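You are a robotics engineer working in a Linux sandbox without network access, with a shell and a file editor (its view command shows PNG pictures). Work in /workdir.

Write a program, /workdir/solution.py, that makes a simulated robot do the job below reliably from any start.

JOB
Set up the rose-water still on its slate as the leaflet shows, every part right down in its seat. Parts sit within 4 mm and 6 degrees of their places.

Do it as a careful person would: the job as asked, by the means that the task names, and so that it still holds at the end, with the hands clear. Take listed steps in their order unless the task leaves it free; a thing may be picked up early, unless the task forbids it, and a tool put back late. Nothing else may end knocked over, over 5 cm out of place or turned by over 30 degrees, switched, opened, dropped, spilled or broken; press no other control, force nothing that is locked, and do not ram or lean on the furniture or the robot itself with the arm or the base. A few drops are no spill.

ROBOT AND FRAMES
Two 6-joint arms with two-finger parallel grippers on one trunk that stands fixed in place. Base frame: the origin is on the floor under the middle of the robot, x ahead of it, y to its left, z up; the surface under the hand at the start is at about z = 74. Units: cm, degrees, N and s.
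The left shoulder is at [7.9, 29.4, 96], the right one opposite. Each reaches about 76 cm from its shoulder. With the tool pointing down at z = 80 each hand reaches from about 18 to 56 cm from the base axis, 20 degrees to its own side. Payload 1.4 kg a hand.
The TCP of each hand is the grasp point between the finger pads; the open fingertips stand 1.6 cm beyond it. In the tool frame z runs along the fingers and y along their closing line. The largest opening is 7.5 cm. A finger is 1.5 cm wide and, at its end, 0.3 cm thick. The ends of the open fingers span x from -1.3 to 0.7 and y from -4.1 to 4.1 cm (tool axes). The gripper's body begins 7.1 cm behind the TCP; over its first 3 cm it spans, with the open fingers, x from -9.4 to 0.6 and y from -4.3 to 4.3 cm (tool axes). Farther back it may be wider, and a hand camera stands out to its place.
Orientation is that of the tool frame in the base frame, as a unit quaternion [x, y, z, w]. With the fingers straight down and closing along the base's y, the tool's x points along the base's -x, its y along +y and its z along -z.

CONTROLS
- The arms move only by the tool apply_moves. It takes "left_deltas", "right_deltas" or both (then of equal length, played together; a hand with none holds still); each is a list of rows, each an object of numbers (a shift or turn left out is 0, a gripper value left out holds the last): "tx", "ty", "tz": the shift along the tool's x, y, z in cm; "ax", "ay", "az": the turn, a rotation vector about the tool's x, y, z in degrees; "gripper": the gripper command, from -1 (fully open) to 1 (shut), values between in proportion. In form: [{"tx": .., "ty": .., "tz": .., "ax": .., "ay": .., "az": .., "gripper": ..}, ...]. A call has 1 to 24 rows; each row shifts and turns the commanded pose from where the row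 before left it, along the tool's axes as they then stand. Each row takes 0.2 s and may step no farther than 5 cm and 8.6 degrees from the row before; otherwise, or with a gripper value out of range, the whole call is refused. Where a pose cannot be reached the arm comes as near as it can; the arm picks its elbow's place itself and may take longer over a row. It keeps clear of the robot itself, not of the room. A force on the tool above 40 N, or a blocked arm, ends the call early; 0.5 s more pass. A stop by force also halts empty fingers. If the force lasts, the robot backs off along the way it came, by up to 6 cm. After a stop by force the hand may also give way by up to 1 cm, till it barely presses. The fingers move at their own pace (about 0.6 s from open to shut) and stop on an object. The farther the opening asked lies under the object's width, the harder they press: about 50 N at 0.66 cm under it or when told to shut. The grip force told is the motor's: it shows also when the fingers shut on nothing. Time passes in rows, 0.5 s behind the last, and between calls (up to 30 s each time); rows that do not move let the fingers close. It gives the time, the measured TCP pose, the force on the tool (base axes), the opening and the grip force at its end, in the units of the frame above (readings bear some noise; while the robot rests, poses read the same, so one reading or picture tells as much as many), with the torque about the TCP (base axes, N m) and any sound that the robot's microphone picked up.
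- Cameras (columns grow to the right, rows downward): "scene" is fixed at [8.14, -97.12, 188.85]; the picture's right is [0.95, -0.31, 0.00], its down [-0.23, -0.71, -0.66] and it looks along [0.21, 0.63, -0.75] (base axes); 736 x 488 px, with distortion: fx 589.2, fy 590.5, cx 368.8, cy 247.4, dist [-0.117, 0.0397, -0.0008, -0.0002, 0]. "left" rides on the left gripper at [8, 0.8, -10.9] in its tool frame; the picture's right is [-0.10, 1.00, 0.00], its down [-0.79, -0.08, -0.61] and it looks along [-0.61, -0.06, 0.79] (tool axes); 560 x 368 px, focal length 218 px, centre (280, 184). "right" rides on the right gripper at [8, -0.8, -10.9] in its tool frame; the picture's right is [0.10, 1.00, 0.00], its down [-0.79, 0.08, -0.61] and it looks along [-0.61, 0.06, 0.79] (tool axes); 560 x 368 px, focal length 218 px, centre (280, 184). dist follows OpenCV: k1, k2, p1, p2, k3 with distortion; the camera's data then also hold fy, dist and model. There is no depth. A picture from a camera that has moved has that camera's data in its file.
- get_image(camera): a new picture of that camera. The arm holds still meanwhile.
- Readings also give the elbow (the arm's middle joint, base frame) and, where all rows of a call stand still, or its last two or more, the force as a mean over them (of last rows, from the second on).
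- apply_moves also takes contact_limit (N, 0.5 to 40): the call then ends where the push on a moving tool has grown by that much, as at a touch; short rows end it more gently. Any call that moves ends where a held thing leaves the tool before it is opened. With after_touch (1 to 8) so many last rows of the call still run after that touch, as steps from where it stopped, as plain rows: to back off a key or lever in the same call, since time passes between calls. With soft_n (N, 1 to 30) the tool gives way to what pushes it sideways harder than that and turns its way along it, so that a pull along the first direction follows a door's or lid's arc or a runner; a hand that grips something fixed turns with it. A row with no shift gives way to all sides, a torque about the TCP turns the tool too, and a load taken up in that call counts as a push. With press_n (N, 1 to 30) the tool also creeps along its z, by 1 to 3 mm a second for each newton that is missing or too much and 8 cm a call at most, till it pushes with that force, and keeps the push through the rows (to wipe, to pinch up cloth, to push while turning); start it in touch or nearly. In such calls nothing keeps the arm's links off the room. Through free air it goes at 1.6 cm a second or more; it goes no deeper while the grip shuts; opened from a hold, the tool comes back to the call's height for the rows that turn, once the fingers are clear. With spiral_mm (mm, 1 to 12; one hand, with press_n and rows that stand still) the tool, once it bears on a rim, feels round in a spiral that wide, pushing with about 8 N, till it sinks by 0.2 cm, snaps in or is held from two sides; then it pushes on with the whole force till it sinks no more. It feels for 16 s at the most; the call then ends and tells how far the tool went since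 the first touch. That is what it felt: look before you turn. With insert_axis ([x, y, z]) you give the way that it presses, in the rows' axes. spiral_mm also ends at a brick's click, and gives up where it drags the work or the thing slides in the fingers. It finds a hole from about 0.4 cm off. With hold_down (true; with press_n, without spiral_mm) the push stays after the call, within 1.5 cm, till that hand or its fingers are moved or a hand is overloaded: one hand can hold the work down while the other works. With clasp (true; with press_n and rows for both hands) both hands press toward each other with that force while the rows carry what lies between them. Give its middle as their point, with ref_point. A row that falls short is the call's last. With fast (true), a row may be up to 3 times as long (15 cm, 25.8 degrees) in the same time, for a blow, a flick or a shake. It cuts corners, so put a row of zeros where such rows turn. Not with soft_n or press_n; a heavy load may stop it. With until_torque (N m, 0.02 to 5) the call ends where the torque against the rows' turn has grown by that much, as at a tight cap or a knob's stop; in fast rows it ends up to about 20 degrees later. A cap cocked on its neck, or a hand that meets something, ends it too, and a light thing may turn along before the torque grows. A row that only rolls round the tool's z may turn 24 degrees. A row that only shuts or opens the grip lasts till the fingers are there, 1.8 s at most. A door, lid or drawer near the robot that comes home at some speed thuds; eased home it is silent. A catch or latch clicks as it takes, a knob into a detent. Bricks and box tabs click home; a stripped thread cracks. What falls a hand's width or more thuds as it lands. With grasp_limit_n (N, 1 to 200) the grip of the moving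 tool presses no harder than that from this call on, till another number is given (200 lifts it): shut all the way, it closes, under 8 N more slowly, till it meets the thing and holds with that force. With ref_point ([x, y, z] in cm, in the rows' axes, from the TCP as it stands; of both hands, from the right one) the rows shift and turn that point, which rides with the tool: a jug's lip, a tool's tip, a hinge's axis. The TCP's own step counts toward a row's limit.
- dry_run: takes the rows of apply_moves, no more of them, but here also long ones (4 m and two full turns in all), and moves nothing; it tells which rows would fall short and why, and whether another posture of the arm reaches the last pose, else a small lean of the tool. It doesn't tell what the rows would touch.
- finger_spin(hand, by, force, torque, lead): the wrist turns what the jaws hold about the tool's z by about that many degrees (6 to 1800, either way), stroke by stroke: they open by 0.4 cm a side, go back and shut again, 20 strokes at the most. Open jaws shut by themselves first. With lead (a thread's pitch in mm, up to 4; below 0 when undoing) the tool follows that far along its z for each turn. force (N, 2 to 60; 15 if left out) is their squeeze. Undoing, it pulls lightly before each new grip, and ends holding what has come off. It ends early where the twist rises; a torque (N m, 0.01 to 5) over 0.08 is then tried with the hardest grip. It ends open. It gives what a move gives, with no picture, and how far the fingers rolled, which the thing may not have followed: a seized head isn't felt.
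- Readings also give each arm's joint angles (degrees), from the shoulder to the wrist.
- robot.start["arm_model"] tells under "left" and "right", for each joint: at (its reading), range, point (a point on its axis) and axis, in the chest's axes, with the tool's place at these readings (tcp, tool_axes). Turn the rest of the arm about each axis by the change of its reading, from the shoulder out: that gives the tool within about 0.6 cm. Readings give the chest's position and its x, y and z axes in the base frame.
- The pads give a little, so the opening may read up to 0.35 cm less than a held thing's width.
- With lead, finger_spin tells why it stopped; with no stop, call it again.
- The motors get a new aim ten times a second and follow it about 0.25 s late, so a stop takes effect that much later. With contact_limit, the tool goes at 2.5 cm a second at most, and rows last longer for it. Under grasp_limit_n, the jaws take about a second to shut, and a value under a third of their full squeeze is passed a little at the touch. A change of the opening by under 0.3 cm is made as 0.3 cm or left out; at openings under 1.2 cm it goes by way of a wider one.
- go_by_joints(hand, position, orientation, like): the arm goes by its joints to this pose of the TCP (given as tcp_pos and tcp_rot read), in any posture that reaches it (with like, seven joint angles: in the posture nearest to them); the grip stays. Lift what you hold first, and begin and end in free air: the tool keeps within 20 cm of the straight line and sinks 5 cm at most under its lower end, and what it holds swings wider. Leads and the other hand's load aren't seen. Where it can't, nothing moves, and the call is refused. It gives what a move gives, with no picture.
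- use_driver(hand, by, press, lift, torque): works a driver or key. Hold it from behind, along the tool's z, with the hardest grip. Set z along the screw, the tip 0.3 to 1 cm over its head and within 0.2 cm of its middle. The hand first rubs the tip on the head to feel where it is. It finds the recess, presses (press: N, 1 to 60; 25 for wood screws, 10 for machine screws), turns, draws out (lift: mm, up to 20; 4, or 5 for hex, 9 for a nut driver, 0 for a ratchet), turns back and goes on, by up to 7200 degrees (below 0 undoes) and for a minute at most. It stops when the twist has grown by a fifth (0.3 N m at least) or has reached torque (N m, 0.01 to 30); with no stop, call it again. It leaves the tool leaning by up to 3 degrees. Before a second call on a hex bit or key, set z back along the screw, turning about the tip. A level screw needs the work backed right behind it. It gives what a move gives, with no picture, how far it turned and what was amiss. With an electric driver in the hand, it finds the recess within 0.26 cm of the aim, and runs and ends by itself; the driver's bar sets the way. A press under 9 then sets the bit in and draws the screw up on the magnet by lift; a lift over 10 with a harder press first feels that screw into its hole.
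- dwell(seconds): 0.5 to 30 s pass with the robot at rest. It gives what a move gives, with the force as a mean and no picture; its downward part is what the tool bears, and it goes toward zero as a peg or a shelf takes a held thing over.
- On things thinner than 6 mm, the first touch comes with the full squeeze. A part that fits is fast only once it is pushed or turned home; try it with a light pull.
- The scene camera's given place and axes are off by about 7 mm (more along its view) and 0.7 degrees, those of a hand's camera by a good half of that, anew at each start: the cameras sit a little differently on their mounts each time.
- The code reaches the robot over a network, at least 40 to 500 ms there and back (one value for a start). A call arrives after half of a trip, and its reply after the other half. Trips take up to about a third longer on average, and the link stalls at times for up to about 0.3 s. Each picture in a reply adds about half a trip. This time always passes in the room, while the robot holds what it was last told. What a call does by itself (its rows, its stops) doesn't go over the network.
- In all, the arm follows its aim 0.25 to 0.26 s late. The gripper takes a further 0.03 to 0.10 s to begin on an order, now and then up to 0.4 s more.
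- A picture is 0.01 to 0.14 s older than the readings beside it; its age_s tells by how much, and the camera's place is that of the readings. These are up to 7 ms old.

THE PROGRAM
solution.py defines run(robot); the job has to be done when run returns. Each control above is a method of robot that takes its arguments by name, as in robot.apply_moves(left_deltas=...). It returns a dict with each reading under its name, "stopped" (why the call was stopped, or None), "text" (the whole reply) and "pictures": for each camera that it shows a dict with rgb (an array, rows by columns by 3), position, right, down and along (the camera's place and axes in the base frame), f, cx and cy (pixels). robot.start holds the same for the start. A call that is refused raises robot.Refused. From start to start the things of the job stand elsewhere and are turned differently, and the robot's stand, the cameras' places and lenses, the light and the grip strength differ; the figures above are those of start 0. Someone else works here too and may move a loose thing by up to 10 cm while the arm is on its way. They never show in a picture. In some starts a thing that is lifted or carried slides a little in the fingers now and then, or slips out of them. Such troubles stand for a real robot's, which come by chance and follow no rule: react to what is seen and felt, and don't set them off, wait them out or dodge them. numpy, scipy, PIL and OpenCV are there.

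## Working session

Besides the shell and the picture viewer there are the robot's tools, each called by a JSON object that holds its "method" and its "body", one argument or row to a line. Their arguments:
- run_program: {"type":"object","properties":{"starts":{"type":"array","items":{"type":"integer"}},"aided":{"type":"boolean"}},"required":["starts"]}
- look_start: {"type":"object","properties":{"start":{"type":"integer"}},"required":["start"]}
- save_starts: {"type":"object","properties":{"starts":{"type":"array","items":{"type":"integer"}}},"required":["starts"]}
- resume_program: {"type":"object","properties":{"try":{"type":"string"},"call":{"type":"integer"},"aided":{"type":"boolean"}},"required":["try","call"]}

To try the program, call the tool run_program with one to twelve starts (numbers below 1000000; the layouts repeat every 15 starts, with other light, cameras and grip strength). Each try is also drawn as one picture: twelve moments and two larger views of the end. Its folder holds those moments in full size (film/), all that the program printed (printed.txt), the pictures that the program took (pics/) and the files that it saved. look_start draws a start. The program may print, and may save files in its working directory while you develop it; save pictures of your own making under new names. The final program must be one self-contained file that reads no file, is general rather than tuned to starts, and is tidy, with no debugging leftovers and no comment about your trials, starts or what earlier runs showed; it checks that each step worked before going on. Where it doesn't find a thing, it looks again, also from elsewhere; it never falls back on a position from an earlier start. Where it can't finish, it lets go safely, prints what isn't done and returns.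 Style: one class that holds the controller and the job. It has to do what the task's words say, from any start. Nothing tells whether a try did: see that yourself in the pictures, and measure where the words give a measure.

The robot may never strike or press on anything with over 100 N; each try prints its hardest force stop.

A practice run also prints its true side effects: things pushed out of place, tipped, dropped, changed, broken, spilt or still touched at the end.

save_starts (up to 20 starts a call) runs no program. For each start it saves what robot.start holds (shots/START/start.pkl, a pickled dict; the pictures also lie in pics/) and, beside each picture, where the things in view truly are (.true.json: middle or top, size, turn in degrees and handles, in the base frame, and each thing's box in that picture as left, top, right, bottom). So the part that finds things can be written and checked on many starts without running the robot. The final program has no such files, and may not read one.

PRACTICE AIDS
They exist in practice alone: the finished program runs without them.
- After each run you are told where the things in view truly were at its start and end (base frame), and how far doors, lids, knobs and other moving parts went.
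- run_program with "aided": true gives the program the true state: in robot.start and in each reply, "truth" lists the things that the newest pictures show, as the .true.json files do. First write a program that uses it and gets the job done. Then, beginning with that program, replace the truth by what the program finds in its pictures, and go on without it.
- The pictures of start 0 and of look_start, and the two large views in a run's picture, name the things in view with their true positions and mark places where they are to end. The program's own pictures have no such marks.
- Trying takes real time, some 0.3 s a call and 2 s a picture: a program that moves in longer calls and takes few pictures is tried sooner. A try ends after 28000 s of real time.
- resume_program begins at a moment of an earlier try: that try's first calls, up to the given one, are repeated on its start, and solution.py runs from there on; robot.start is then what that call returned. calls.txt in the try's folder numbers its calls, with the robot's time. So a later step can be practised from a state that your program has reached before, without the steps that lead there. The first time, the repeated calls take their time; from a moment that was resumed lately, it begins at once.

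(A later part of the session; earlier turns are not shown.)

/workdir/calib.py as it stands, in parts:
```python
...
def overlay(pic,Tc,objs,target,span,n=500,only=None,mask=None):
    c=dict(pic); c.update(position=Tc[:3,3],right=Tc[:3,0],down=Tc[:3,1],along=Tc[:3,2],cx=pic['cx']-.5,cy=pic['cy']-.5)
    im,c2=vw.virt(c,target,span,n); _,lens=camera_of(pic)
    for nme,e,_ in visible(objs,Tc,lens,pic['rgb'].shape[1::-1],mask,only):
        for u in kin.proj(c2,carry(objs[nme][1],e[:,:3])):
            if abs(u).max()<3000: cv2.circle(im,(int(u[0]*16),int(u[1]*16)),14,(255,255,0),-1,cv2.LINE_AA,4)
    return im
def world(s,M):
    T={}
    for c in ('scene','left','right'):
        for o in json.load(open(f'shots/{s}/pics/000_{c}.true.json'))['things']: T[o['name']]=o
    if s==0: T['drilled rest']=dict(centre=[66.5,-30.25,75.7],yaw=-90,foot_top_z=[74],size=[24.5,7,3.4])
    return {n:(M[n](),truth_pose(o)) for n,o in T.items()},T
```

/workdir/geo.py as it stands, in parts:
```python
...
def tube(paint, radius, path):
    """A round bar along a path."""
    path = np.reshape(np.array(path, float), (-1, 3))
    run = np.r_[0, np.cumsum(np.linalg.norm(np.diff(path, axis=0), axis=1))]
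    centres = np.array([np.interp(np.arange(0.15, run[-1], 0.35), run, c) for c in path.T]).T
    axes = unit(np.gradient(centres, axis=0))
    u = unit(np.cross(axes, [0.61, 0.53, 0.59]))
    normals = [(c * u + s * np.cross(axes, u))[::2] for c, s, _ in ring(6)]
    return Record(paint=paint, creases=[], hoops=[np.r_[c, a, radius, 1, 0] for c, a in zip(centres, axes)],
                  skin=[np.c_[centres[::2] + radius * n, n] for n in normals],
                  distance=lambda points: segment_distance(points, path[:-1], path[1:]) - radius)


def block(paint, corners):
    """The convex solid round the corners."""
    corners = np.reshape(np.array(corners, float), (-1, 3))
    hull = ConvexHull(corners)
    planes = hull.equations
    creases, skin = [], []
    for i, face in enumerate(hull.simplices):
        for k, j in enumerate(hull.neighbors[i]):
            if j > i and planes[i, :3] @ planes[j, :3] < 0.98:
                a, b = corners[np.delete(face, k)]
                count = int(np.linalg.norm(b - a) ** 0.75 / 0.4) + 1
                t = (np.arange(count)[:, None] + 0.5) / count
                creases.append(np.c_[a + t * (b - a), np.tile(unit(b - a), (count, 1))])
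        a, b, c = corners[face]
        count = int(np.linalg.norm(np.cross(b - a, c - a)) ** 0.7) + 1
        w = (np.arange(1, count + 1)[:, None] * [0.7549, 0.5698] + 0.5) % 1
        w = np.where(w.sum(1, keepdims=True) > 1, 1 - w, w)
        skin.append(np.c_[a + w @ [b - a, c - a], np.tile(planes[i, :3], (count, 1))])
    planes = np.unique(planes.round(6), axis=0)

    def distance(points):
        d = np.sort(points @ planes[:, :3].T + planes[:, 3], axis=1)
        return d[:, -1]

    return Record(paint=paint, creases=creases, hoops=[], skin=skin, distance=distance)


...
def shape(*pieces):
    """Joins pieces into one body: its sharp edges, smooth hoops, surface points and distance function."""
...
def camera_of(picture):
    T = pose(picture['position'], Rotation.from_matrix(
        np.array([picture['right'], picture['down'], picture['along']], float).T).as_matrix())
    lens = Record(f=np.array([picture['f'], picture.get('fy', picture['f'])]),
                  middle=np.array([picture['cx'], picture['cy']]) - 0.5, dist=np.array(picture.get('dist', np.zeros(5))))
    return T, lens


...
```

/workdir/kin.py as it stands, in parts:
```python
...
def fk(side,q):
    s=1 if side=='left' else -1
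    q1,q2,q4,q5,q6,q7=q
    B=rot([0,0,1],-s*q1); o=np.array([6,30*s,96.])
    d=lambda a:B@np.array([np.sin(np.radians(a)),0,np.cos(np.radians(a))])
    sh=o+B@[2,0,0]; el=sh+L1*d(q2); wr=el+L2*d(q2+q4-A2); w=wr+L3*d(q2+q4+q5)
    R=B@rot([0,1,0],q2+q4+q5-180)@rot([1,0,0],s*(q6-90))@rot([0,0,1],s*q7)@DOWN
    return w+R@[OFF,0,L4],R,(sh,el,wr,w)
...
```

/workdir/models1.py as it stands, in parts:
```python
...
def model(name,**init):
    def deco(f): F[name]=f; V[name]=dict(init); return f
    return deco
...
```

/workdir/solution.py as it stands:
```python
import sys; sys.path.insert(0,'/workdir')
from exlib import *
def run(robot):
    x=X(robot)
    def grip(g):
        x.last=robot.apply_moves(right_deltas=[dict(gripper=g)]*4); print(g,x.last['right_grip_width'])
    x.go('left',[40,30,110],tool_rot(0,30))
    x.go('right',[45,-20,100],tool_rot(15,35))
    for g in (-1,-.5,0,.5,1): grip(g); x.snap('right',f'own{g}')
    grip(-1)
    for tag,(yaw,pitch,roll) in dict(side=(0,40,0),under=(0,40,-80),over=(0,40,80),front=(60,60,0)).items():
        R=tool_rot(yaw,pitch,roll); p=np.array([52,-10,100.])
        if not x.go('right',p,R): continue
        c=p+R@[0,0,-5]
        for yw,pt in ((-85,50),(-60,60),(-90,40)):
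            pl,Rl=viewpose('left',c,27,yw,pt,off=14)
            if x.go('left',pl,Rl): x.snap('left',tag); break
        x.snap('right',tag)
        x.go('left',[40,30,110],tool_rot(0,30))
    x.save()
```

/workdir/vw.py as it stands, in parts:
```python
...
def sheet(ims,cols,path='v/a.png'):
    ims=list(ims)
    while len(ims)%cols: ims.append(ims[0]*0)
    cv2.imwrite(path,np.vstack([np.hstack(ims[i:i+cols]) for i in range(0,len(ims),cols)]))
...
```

View /workdir/v/a.png

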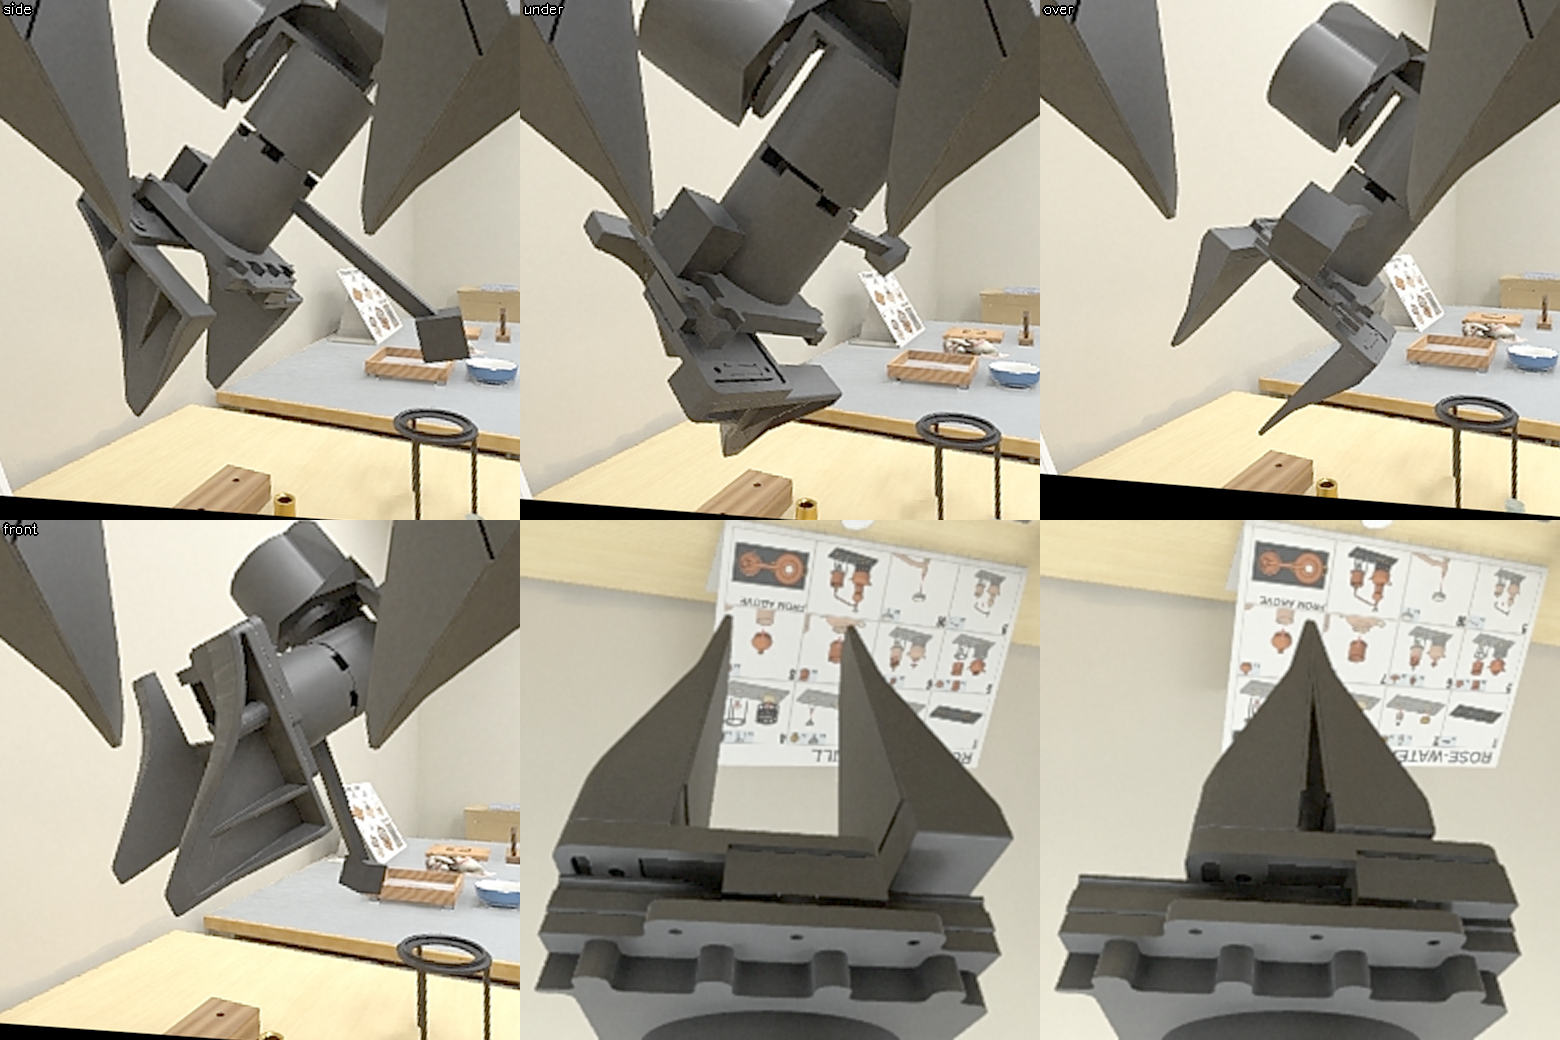

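```bash
cd /workdir; mkdir -p src
cat > src/a_geo.py <<'EOF'
"""Sets up the rose-water still on its slate in the order of the leaflet.

Every part has a small solid model. The hand cameras' pictures are matched against the models' edges, and one
Kalman filter keeps both the parts' poses and the arms' own errors. A planner picks grasps and paths that keep
clear of everything seen. Each part is lined up over its seat under both cameras, lowered, let go and checked.
Units are cm and degrees; twists hold cm and radians.
"""
from types import SimpleNamespace as Record

import cv2
import numpy as np
from scipy.ndimage import maximum_filter, maximum_filter1d
from scipy.spatial import ConvexHull, cKDTree
from scipy.spatial.transform import Rotation

X, Y, Z = np.eye(3)
inv, norm = np.linalg.inv, np.linalg.norm


# ---------------------------------------------------------------------------------------------------- poses

def unit(v):
    v = np.asarray(v, float)
    return v / np.maximum(norm(v, axis=-1, keepdims=True), 1e-12)


def skew(v):
    return np.cross(np.eye(3), v)


def turn(axis, degrees):
    """The rotation about an axis, or one for each angle of an array."""
    K, a = skew(unit(axis)), np.radians(degrees)[..., None, None]
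    return np.eye(3) + np.sin(a) * K + (1 - np.cos(a)) * (K @ K)


def pose(p=(0, 0, 0), R=np.eye(3)):
    p, R = np.asarray(p, float), np.asarray(R)
    T = np.zeros(np.broadcast_shapes(p.shape[:-1], R.shape[:-2]) + (4, 4))
    T[..., :3, :3], T[..., :3, 3], T[..., 3, 3] = R, p, 1
    return T


def spin(degrees):
    return pose(R=turn(Z, degrees))


def carry(T, points):
    return np.asarray(points, float) @ np.swapaxes(T[..., :3, :3], -1, -2) + T[..., None, :3, 3]


def twist(v, pivot=np.zeros(3)):
    R = Rotation.from_rotvec(v[3:]).as_matrix()
    return pose(v[:3] + pivot - R @ pivot, R)


def untwist(T):
    return np.r_[T[:3, 3], Rotation.from_matrix(T[:3, :3]).as_rotvec()]


def adjoint(T):
    R = T[:3, :3]
    return np.block([[R, skew(T[:3, 3]) @ R], [np.zeros((3, 3)), R]])


def angle(a, b):
    return np.degrees(np.arccos(np.clip((unit(a) * unit(b)).sum(-1), -1, 1)))


def grid(*axes):
    return np.stack(np.meshgrid(*axes, indexing='ij'), -1).reshape(-1, len(axes))


def ring(count):
    a = (np.arange(count) + 0.5) * 2 * np.pi / count
    return np.c_[np.cos(a), np.sin(a), np.zeros(count)]


def spread(points, spacing):
    """Indices of a subset of the points that lie about so far apart."""
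    return np.unique(np.floor(points / spacing).astype(int), axis=0, return_index=True)[1]


# --------------------------------------------------------------------------------------------------- solids

def segment_distance(points, a, b):
    d = b - a
    length2 = (d * d).sum(1)
    along = points @ d.T - (a * d).sum(1)
    t = np.clip(along / length2, 0, 1)
    square = (points ** 2).sum(1)[:, None] - 2 * points @ a.T + (a * a).sum(1) - t * (2 * along - t * length2)
    return np.sqrt(np.maximum(square.min(1), 0))


def lathe(paint, profile, at=(0, 0, 0)):
    """A turned solid; the profile lists radius, height, radius, height ... with the outer side going up."""
    a = np.reshape(np.array(profile, float), (-1, 2))
    b, at = np.roll(a, -1, 0), np.array(at, float)
    real = (a[:, 0] > 0) | (b[:, 0] > 0)
    normal = unit((b - a)[:, ::-1] * [1, -1])
    sharp = (normal * np.roll(normal, 1, 0)).sum(1) < 0.85
    creases, hoops, skin = [], [], []
    for i in np.flatnonzero(real):
        if sharp[i] and a[i, 0] > 0:
            c = ring(int(14 + 14 * a[i, 0]))
            creases.append(np.c_[at + c * a[i, 0] + Z * a[i, 1], np.cross(Z, c)])
        j = (i + 1) % len(a)
        first = normal[i] if sharp[i] else unit(normal[i] + normal[i - 1])
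        last = normal[i] if sharp[j] else unit(normal[i] + normal[j])
        count = int(norm(b[i] - a[i]) / 0.25 + 0.7)
        for k in range(count):
            t = (k + 0.5) / count
            (r, z), n = a[i] + t * (b[i] - a[i]), unit(first + t * (last - first))
            if n[0] > 0.05:
                hoops.append(np.r_[at + Z * z, Z, r, n])
            if k % 2 == 0:
                c = ring(int(5 + 11 * r))
                skin.append(np.c_[at + c * r + Z * z, c * n[0] + Z * n[1]])
    step, low = 0.025, np.array([0, a[:, 1].min() - 1.5])
    size = ((a.max(0) + 1.5 - low) / step).astype(int)
    q = low + (grid(*map(np.arange, size)) + 0.5) * step
    slope = (b[:, 0] - a[:, 0]) / np.where(a[:, 1] == b[:, 1], 1, b[:, 1] - a[:, 1])
    crossed = ((a[:, 1] > q[:, 1:]) != (b[:, 1] > q[:, 1:])) & (q[:, :1] < a[:, 0] + (q[:, 1:] - a[:, 1]) * slope)
    table = (segment_distance(q, a[real], b[real]) * (1 - 2 * (crossed.sum(1) % 2))).reshape(size)

    def distance(points):
        r, z = np.hypot(points[:, 0] - at[0], points[:, 1] - at[1]) / step, (points[:, 2] - at[2] - low[1]) / step
        i, j = np.minimum(r, size[0] - 1), np.clip(z, 0, size[1] - 1)
        near, beyond = table[i.astype(int), j.astype(int)], np.hypot(r - i, z - j) * step
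        return np.where(beyond > 0, np.sqrt(near ** 2 + beyond * (beyond + 2.9)), near)

    return Record(paint=paint, creases=creases, hoops=hoops, skin=skin, distance=distance)


def tube(paint, radius, path):
    """A round bar along a path."""
    path = np.reshape(np.array(path, float), (-1, 3))
    run = np.r_[0, np.cumsum(norm(np.diff(path, axis=0), axis=1))]
    centres = np.array([np.interp(np.arange(0.15, run[-1], 0.35), run, c) for c in path.T]).T
    axes = unit(np.gradient(centres, axis=0))
    u = unit(np.cross(axes, [0.61, 0.53, 0.59]))
    normals = [(c * u + s * np.cross(axes, u))[::2] for c, s, _ in ring(6)]
    return Record(paint=paint, creases=[], hoops=[np.r_[c, a, radius, 1, 0] for c, a in zip(centres, axes)],
                  skin=[np.c_[centres[::2] + radius * n, n] for n in normals],
                  distance=lambda points: segment_distance(points, path[:-1], path[1:]) - radius)


def block(paint, corners):
    """The convex solid round the corners."""
    corners = np.reshape(np.array(corners, float), (-1, 3))
    hull = ConvexHull(corners)
    planes = hull.equations
    creases, skin = [], []
    for i, face in enumerate(hull.simplices):
        for k, j in enumerate(hull.neighbors[i]):
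            if j > i and planes[i, :3] @ planes[j, :3] < 0.9:
                a, b = corners[np.delete(face, k)]
                count = int(norm(b - a) ** 0.75 / 0.3) + 1
                t = (np.arange(count)[:, None] + 0.5) / count
                creases.append(np.c_[a + t * (b - a), np.tile(unit(b - a), (count, 1))])
        a, b, c = corners[face]
        count = int(norm(np.cross(b - a, c - a)) ** 0.9) + 1
        w = (np.arange(1, count + 1)[:, None] * [0.7549, 0.5698] + 0.5) % 1
        w = np.where(w.sum(1, keepdims=True) > 1, 1 - w, w)
        skin.append(np.c_[a + w @ [b - a, c - a], np.tile(planes[i, :3], (count, 1))])
    planes = np.unique(planes.round(6), axis=0)
    low, high = corners.min(0), corners.max(0)

    def distance(points):
        d = (points @ planes[:, :3].T + planes[:, 3]).max(1)
        return np.where(d > 0, np.maximum(d, norm(points - np.clip(points, low, high), axis=1)), d)

    return Record(paint=paint, creases=creases, hoops=[], skin=skin, distance=distance)


def box(paint, *spans):
    return block(paint, grid(*spans))


def solid(*pieces):
    """Joins pieces into one body with its sharp edges, smooth hoops, surface points and distance function."""
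    def distance(points):
        return np.min([p.distance(points) for p in pieces], axis=0)

    def gather(field, width):
        rows = [np.vstack(getattr(p, field) + [np.zeros((0, width))]) for p in pieces]
        return np.vstack(rows), np.repeat([p.paint for p in pieces], [len(r) for r in rows])

    creases, hoops, (skin, paint) = gather('creases', 6)[0], gather('hoops', 9)[0], gather('skin', 6)
    outer = distance(skin[:, :3] + 0.05 * skin[:, 3:]) > 0
    cloud = np.vstack([creases[:, :3], skin[outer, :3]])
    low, high = cloud.min(0), cloud.max(0)
    return Record(creases=creases, hoops=hoops, skin=skin[outer], paint=paint[outer], distance=distance, cloud=cloud,
                  low=low, high=high, centre=(low + high) / 2, radius=norm(cloud - (low + high) / 2, axis=1).max())


def outline(body, eye):
    """Points and tangents of the edges that a body could show to an eye given in the body's frame."""
    centre, axis, r, nr, nz = np.split(body.hoops, [3, 6, 7, 8], axis=1)
    height = ((eye - centre) * axis).sum(1, keepdims=True)
    out = eye - centre - height * axis
    cos = (r - nz * height / nr) / np.maximum(norm(out, axis=1, keepdims=True), 1e-6)
    rows = [body.creases]
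    for side in (1, -1):
        radial = cos * unit(out) + side * np.sqrt(np.maximum(1 - cos ** 2, 0)) * np.cross(axis, unit(out))
        points = centre + r * radial
        rows.append(np.c_[points, unit(np.cross(nr * radial + nz * axis, points - eye))][abs(cos[:, 0]) < 1])
    return np.vstack(rows)


def blocked(body, eye, points, margin=0.0):
    """Whether the body, grown by the margin, stands between each point and the eye (all in the body's frame)."""
    far = norm(eye - points, axis=1)
    ray = (eye - points) / far[:, None] + 1e-9
    a, b = (body.low - margin - 0.1 - points) / ray, (body.high + margin + 0.1 - points) / ray
    t, end = np.maximum(np.minimum(a, b).max(1), 0.1), np.minimum(np.maximum(a, b).min(1), far)
    hit = np.zeros(len(points), bool)
    live = np.flatnonzero(t < end)
    while len(live):
        d = body.distance(points[live] + t[live, None] * ray[live]) - margin
        hit[live] = d < -0.02
        t[live] += np.maximum(d, 0.08)
        live = live[~hit[live] & (t[live] < end[live])]
    return hit


EOF
cat > src/b_models.py <<'EOF'
# ------------------------------------------------------------------------------------------------ the things

TABLE = 74.0
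SLATE, SOCKETS, STEPPED, DRILLED, LEAFLET = 'slate base', (90, 210, 330), 'stepped rest', 'drilled rest', 'leaflet'
BURNER, BOTTLE, WICK, CONE = 'spirit burner', 'receiving bottle', 'wick holder', 'steel drip cone'
STOVE, TRIPOD, BOILER, POT = 'black stove ring', 'black tripod', 'copper boiler', 'cooler pot'
SIEVE, COIL, COLUMN, HELMET = 'petal sieve', 'cooling coil', 'petal column', 'copper helmet'
PIPE, DIAL = 'vapour pipe', 'dial thermometer'


def make_bodies():
    """The solid of each thing, standing upright on its origin."""
    turns = np.linspace(0, 4, 57)
    helix = np.c_[3.35 * np.cos(2 * np.pi * turns), 3.35 * np.sin(2 * np.pi * turns), 3.7 + 1.025 * turns]
    feet = [turn(Z, a) @ X * 4.7 for a in SOCKETS]
    return {
        SLATE: solid(
            box('slate', (-14.95, 14.95), (-7.45, 7.45), (0, 1.6)),
            *[lathe('brass', [r, 1.6, r + 0.3, 1.6, r + 0.3, 2.1, r, 2.1], x * X)
              for r, x in ((5.55, -7.5), (2.8, -7.5), (2.0, 8.5))],
            *[lathe('brass', [.42, 1.6, .8, 1.6, .8, 2.6, .66, 2.6, .42, 2.33], f + 8.5 * X) for f in feet]),
        LEAFLET: solid(block('white', [(x, y + d, z) for x in (-20.5, 20.5) for y, z in ((0, 0), (13.6, 24.6))
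                                       for d in (0, 0.3)])),
        STOVE: solid(lathe('black', [5.15, 0, 5.38, 0, 5.38, 7.75, 5.5, 7.75, 5.5, 8, 5.15, 8])),
        TRIPOD: solid(
            lathe('black', [3.4, 10.8, 5.2, 10.8, 5.2, 11.3, 4.6, 11.3, 4.6, 11.8, 4.3, 11.8, 4.3, 11.3, 3.4, 11.3]),
            *[lathe('black', [0, 0, .32, 0, .32, 10.8, 0, 10.8], f) for f in feet]),
        BOILER: solid(
            lathe('copper', [0, 0, 4.95, 0, 4.95, .8, 5.8, .85, 5.95, 1.3, 6.05, 2.8, 5.85, 4.5, 5.5, 5.55, 5.1, 6,
                             4.4, 6.45, 2.95, 7.1, 2.95, 8.8, 2.7, 8.8, 2.7, 7, 2.25, 7, 2.25, 6.7, 0, 6.7]),
            *[tube('brass', .22, [s * 5.6, -1.4, 4.75, s * 8.05, -1.4, 5.8, s * 8.05, 1.4, 5.8, s * 5.6, 1.4, 4.75])
              for s in (1, -1)]),
        POT: solid(lathe('copper', [.52, 0, 4.12, 0, 4.12, 7.4, 4.2, 7.4, 4.2, 7.6, 3.95, 7.6, 3.95, .3, 1.12, .3,
                                    1.12, 1, .68, 1, .52, .8])),
        DRILLED: solid(box('wood', (-12.25, 12.25), (-3.5, 3.5), (0, 3.4))),
        STEPPED: solid(box('wood', (-10.2, 10.2), (-2.4, 2.4), (0, 1.8)),
                       box('wood', (-10.2, -5.8), (-2.4, 2.4), (0, 6.8))),
        PIPE: solid(
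            lathe('copper', [0, 5, .5, 5, .5, 6.2, .65, 6.2, .65, 10.1, .38, 10.1, .3, 9.9, .3, 8, 0, 8], -8 * X),
            lathe('brass', [0, 6.2, .95, 6.2, .95, 6.55, 0, 6.55], -8 * X),
            tube('copper', .57, [-7.4, 0, 7.66, -4, 0, 8, 6.6, 0, 5.4, 7.6, 0, 4.7, 8, 0, 3.55, 8, 0, 1.75]),
            lathe('brass', [0, 1.2, .95, 1.2, .95, 1.55, 0, 1.55], 8 * X),
            lathe('copper', [0, 0, .5, 0, .5, 1.2, 0, 1.2], 8 * X)),
        HELMET: solid(lathe('copper', [0, 0, 2.6, 0, 2.6, .8, 3.05, .8, 3.05, 1, 2.85, 1, 3.4, 1.8, 3.6, 2.3, 3.6, 2.75,
                                       3.4, 3.3, 2.85, 4.1, 2, 4.7, .95, 5.2, .95, 6.8, .77, 6.8, .62, 6.6, .62, 5.2,
                                       0, 5.2])),
        COLUMN: solid(lathe('copper', [2.35, 0, 2.6, 0, 2.6, .8, 3.05, .8, 3.05, 1, 2.87, 1, 2.87, 5.6, 2.97, 5.6,
                                       2.97, 5.8, 2.68, 5.8, 2.68, 1, 2.35, 1])),
        COIL: solid(
            lathe('copper', [0, 0, .43, 0, .43, 2.6, 0, 2.6]),
            lathe('brass', [0, 2.6, 1, 2.6, 1, 3.2, 0, 3.2]),
            tube('copper', .35, np.vstack([[0.6, 0, 3.05], helix, [0.6, 0, 8.95]])),
            lathe('brass', [0, 8.9, .65, 8.9, .95, 9.4, .95, 11.8, .78, 11.8, .63, 11.6, .63, 10, 0, 10])),
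        BURNER: solid(lathe('brass', [0, 0, 2.7, 0, 2.7, 2.1, 2.55, 2.3, 1.2, 2.6, 1.2, 3.2, .9, 3.2, .78, 3.05,
                                      .78, 2, 0, 2])),
        SIEVE: solid(lathe('copper', [0, 0, 2.6, 0, 2.6, .25, 0, .25]),
                     lathe('brass', [0, .25, .35, .25, .35, 1.55, .6, 1.55, .6, 2.7, .52, 2.8, 0, 2.8])),
        BOTTLE: solid(lathe('glass', [0, 0, 1.88, 0, 1.88, 4.25, .92, 5.4, .92, 6.6, .65, 6.6, .65, 4.5, 0, 4.5])),
        DIAL: solid(lathe('steel', [0, 0, .2, 0, .2, 2.1, 1.75, 2.1, 1.75, 3.05, 0, 3.05]),
                    lathe('white', [0, 3, 1.62, 3, 1.62, 3.1, 0, 3.1])),
        CONE: solid(lathe('steel', [0, 0, .45, 0, .45, 1.8, 1, 1.8, 1, 2, 2, 3, 2, 3.8, 1.88, 3.8, 1.88, 3.1,
                                    .27, 1.9, 0, 1.9])),
        WICK: solid(lathe('brass', [0, 0, .65, 0, .65, 1, 1.1, 1, 1.1, 1.85, .4, 1.85, .4, 2.3, 0, 2.3]),
                    lathe('white', [0, 2.3, .33, 2.3, .33, 2.9, 0, 2.9])),
    }


def make_finger(side):
    """One finger in the tool's frame, with its pad at y = 0."""
    tip = [(x, y, z) for x, y, z in ((.3, 0, 1.6), (-.4, 0, 1.6), (.3, .2, 1.6), (-.4, .2, 1.6),
                                     (.6, 0, -1.5), (-1.6, 0, -1.5), (.6, .75, -1.5), (-1.6, .75, -1.5))]
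    root = tip[4:] + [(x, y, -6.3) for x in (.7, -6) for y in (0, 2.4)]
    return solid(*[block('black', np.array(c) * [1, side, 1]) for c in (tip, root)])


EOF
cat > src/c_arm.py <<'EOF'
# --------------------------------------------------------------------------------------------------- the arms

UPPER_ARM, FOREARM, FOREARM_BEND, WRIST = 26.4, 25.224, 13.76, 7.4
HAND = np.array([4.41, 0, 16.63])
DOWN = np.diag([-1.0, 1, -1])


def forward(arm, q):
    """The tool's pose at joint angles q, and a point on each joint's axis and its direction."""
    q = np.moveaxis(np.asarray(q, float), -1, 0)
    plane = turn(Z, -arm.side * q[0])
    lower = plane @ turn(Y, q[1] + q[2] + q[3] - 180)
    R = lower @ turn(X, arm.side * (q[4] - 90)) @ turn(Z, arm.side * q[5]) @ DOWN
    shoulder = arm.root + 2 * plane[..., 0]
    elbow = shoulder + UPPER_ARM * (plane @ turn(Y, q[1]))[..., 2]
    wrist = elbow + FOREARM * (plane @ turn(Y, q[1] + q[2] - FOREARM_BEND))[..., 2]
    hand = wrist - WRIST * lower[..., 2]
    points = [arm.root + 0 * hand, shoulder, elbow, wrist, hand, hand]
    axes = [-arm.side * plane[..., 2], *[plane[..., 1]] * 3, arm.side * lower[..., 0], -arm.side * R[..., 2]]
    return pose(hand + R @ HAND, R), np.stack(points, -2), np.stack(axes, -2)


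def backward(arm, T):
    """The joint angles for tool poses; nan where they are out of reach."""
    R = T[..., :3, :3]
    hand = T[..., :3, 3] - R @ HAND - arm.root
    heading = np.degrees(np.arctan2(hand[..., 1], hand[..., 0]))
    M = turn(Z, -heading) @ R @ DOWN
    pitch = np.arctan2(M[..., 0, 2], M[..., 2, 2]) + np.pi
    out = np.hypot(hand[..., 0], hand[..., 1]) - 2 - WRIST * np.sin(pitch)
    up = hand[..., 2] - WRIST * np.cos(pitch)
    cos = (out ** 2 + up ** 2 - UPPER_ARM ** 2 - FOREARM ** 2) / (2 * UPPER_ARM * FOREARM)
    bend = np.arccos(np.where(abs(cos) <= 1, cos, np.nan))
    lean = np.degrees(np.arctan2(out, up) - np.arctan2(FOREARM * np.sin(bend), UPPER_ARM + FOREARM * cos))
    elbow = np.degrees(bend) + FOREARM_BEND
    return np.stack([-arm.side * heading, lean, elbow, np.degrees(pitch) - lean - elbow,
                     90 - arm.side * np.degrees(np.arcsin(np.clip(M[..., 1, 2], -1, 1))),
                     arm.side * np.degrees(np.arctan2(M[..., 1, 0], M[..., 1, 1]))], -1)


def burden(arm, q):
    """Roughly the torque of the arm's own weight on each joint, in N m."""
    T, points, axes = forward(arm, q)
    masses = [(points[..., j:j + 2, :].mean(-2), kg, j) for j, kg in ((1, 1.4), (2, 0.9), (3, 0.45))]
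    masses.append((points[..., 4, :] + 6 * T[..., :3, 2], 1.0, 4))
    return sum((axes * np.cross(at[..., None, :] - points, -0.0981 * kg * Z)).sum(-1) * (np.arange(6) <= last)
               for at, kg, last in masses)


def tool_turn(heading, pitch, roll=0.0):
    """The tool leaning by pitch from straight down toward a heading, with its camera below."""
    return turn(Z, heading) @ turn(Y, -np.asarray(pitch)) @ DOWN @ turn(Z, roll)


EOF
cat > build.py <<'EOF'
import glob,sys
code=''.join(open(f).read() for f in sorted(glob.glob('/workdir/src/*.py')))
open('/workdir/still.py','w').write(code)
if 'final' in sys.argv: open('/workdir/solution.py','w').write(code)
EOF
python3 build.py; cat > t7.py <<'EOF'
import time; t=time.time()
from still import *
import kin,pickle,calib,vw,geo
B=make_bodies(); print(time.time()-t,{n:(len(b.creases),len(b.hoops),len(b.skin)) for n,b in B.items()})
for h,s in (('left',1),('right',-1)):
    arm=Record(side=s,root=np.array([6,30*s,96.])); q=np.array([10,20,90,30,60,40.]); T,_,_=forward(arm,q); p,R,_=kin.fk(h,q)
    print(abs(T-pose(p,R)).max(),backward(arm,T),burden(arm,q))
objs,TT=calib.world(0,{n:(lambda b=b:b) for n,b in B.items()})
L=pickle.load(open('runs/007_start0/log.pkl','rb'))
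par={'left':np.array([[0.27,0.28,0.46,-3.8,0.83,1.54],[0,0.04,-0.02,0.4,0.6,0],[-0.22,0.33,0,0.14,-0.12,-0.05],[-1.56,0.01,0.28,0.07,-0.9,-0.03]]),
'right':np.array([[-1.07,0.76,0.2,-2.78,-4.94,1.88],[0,0.06,-0.02,0.3,0.96,0],[-0.26,-0.15,-0.21,-0.31,-0.31,-0.09],[-1.12,-0.63,-0.1,-0.84,-1.7,-0.12]])}
rad=lambda v:np.r_[v[:3],np.radians(v[3:])]
def true(h,e):
    s=1 if h=='left' else -1; arm=Record(side=s,root=np.array([6,30*s,96.])); r=e['read']; P=par[h]
    Th=pose(r[h+'_tcp_pos'],Rotation.from_quat(r[h+'_tcp_rot']).as_matrix()); q=backward(arm,Th)
    T=twist(rad(P[3]),arm.root)@forward(arm,q+P[0]+P[1]*burden(arm,q))[0]
    return T,T@inv(Th)@geo.camera_of(e['pic'])[0]@twist(rad(P[2]))
ims=[]
for e in L:
    if e['cam']=='left' or e['tag'] in ('own-1','own1'):
        Th=true('right',e)[0]; Tc=true(e['cam'],e)[1]; w=e['read']['right_grip_width']
        O={s:(make_finger(s),Th@pose([0,s*w/2,0])) for s in (1,-1)}
        O['cam']=(solid(box('black',(-1,1),(-1,1),(-2,0))),true('right',[x for x in L if x['cam']=='right' and x['tag']==e['tag']][0])[1])
        O['body']=(solid(box('black',(-9.4,.6),(-4.3,4.3),(-10.1,-7.1))),Th)
        if e['cam']=='right': del O['cam']
        pic=dict(e['pic']); pic['rgb']=((pic['rgb']/255.)**.6*255).astype(np.uint8)
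        ims.append(calib.overlay(pic,Tc,O,carry(Th,[[0,0,-5 if e['cam']=='left' else -3]])[0],24 if e['cam']=='left' else 15,520))
vw.sheet(ims,3)
EOF
python3 t7.py
```

```text
0.9296159744262695 {'slate base': (1397, 18, 1745), 'leaflet': (392, 0, 2348), 'black stove ring': (532, 32, 2255), 'black tripod': (706, 133, 1228), 'copper boiler': (563, 94, 2334), 'cooler pot': (547, 34, 2144), 'drilled rest': (244, 0, 700), 'stepped rest': (344, 0, 591), 'vapour pipe': (275, 83, 459), 'copper helmet': (387, 35, 878), 'petal column': (624, 24, 1110), 'cooling coil': (214, 282, 1081), 'spirit burner': (285, 19, 507), 'petal sieve': (201, 12, 340), 'receiving bottle': (178, 28, 475), 'dial thermometer': (180, 14, 205), 'steel drip cone': (277, 17, 335), 'wick holder': (178, 13, 144)}
3.552713678800501e-15 [10. 20. 90. 30. 60. 40.] [0.    8.275 5.573 0.899 0.225 0.   ]
3.552713678800501e-15 [10. 20. 90. 30. 60. 40.] [0.    8.275 5.573 0.899 0.225 0.   ]
```

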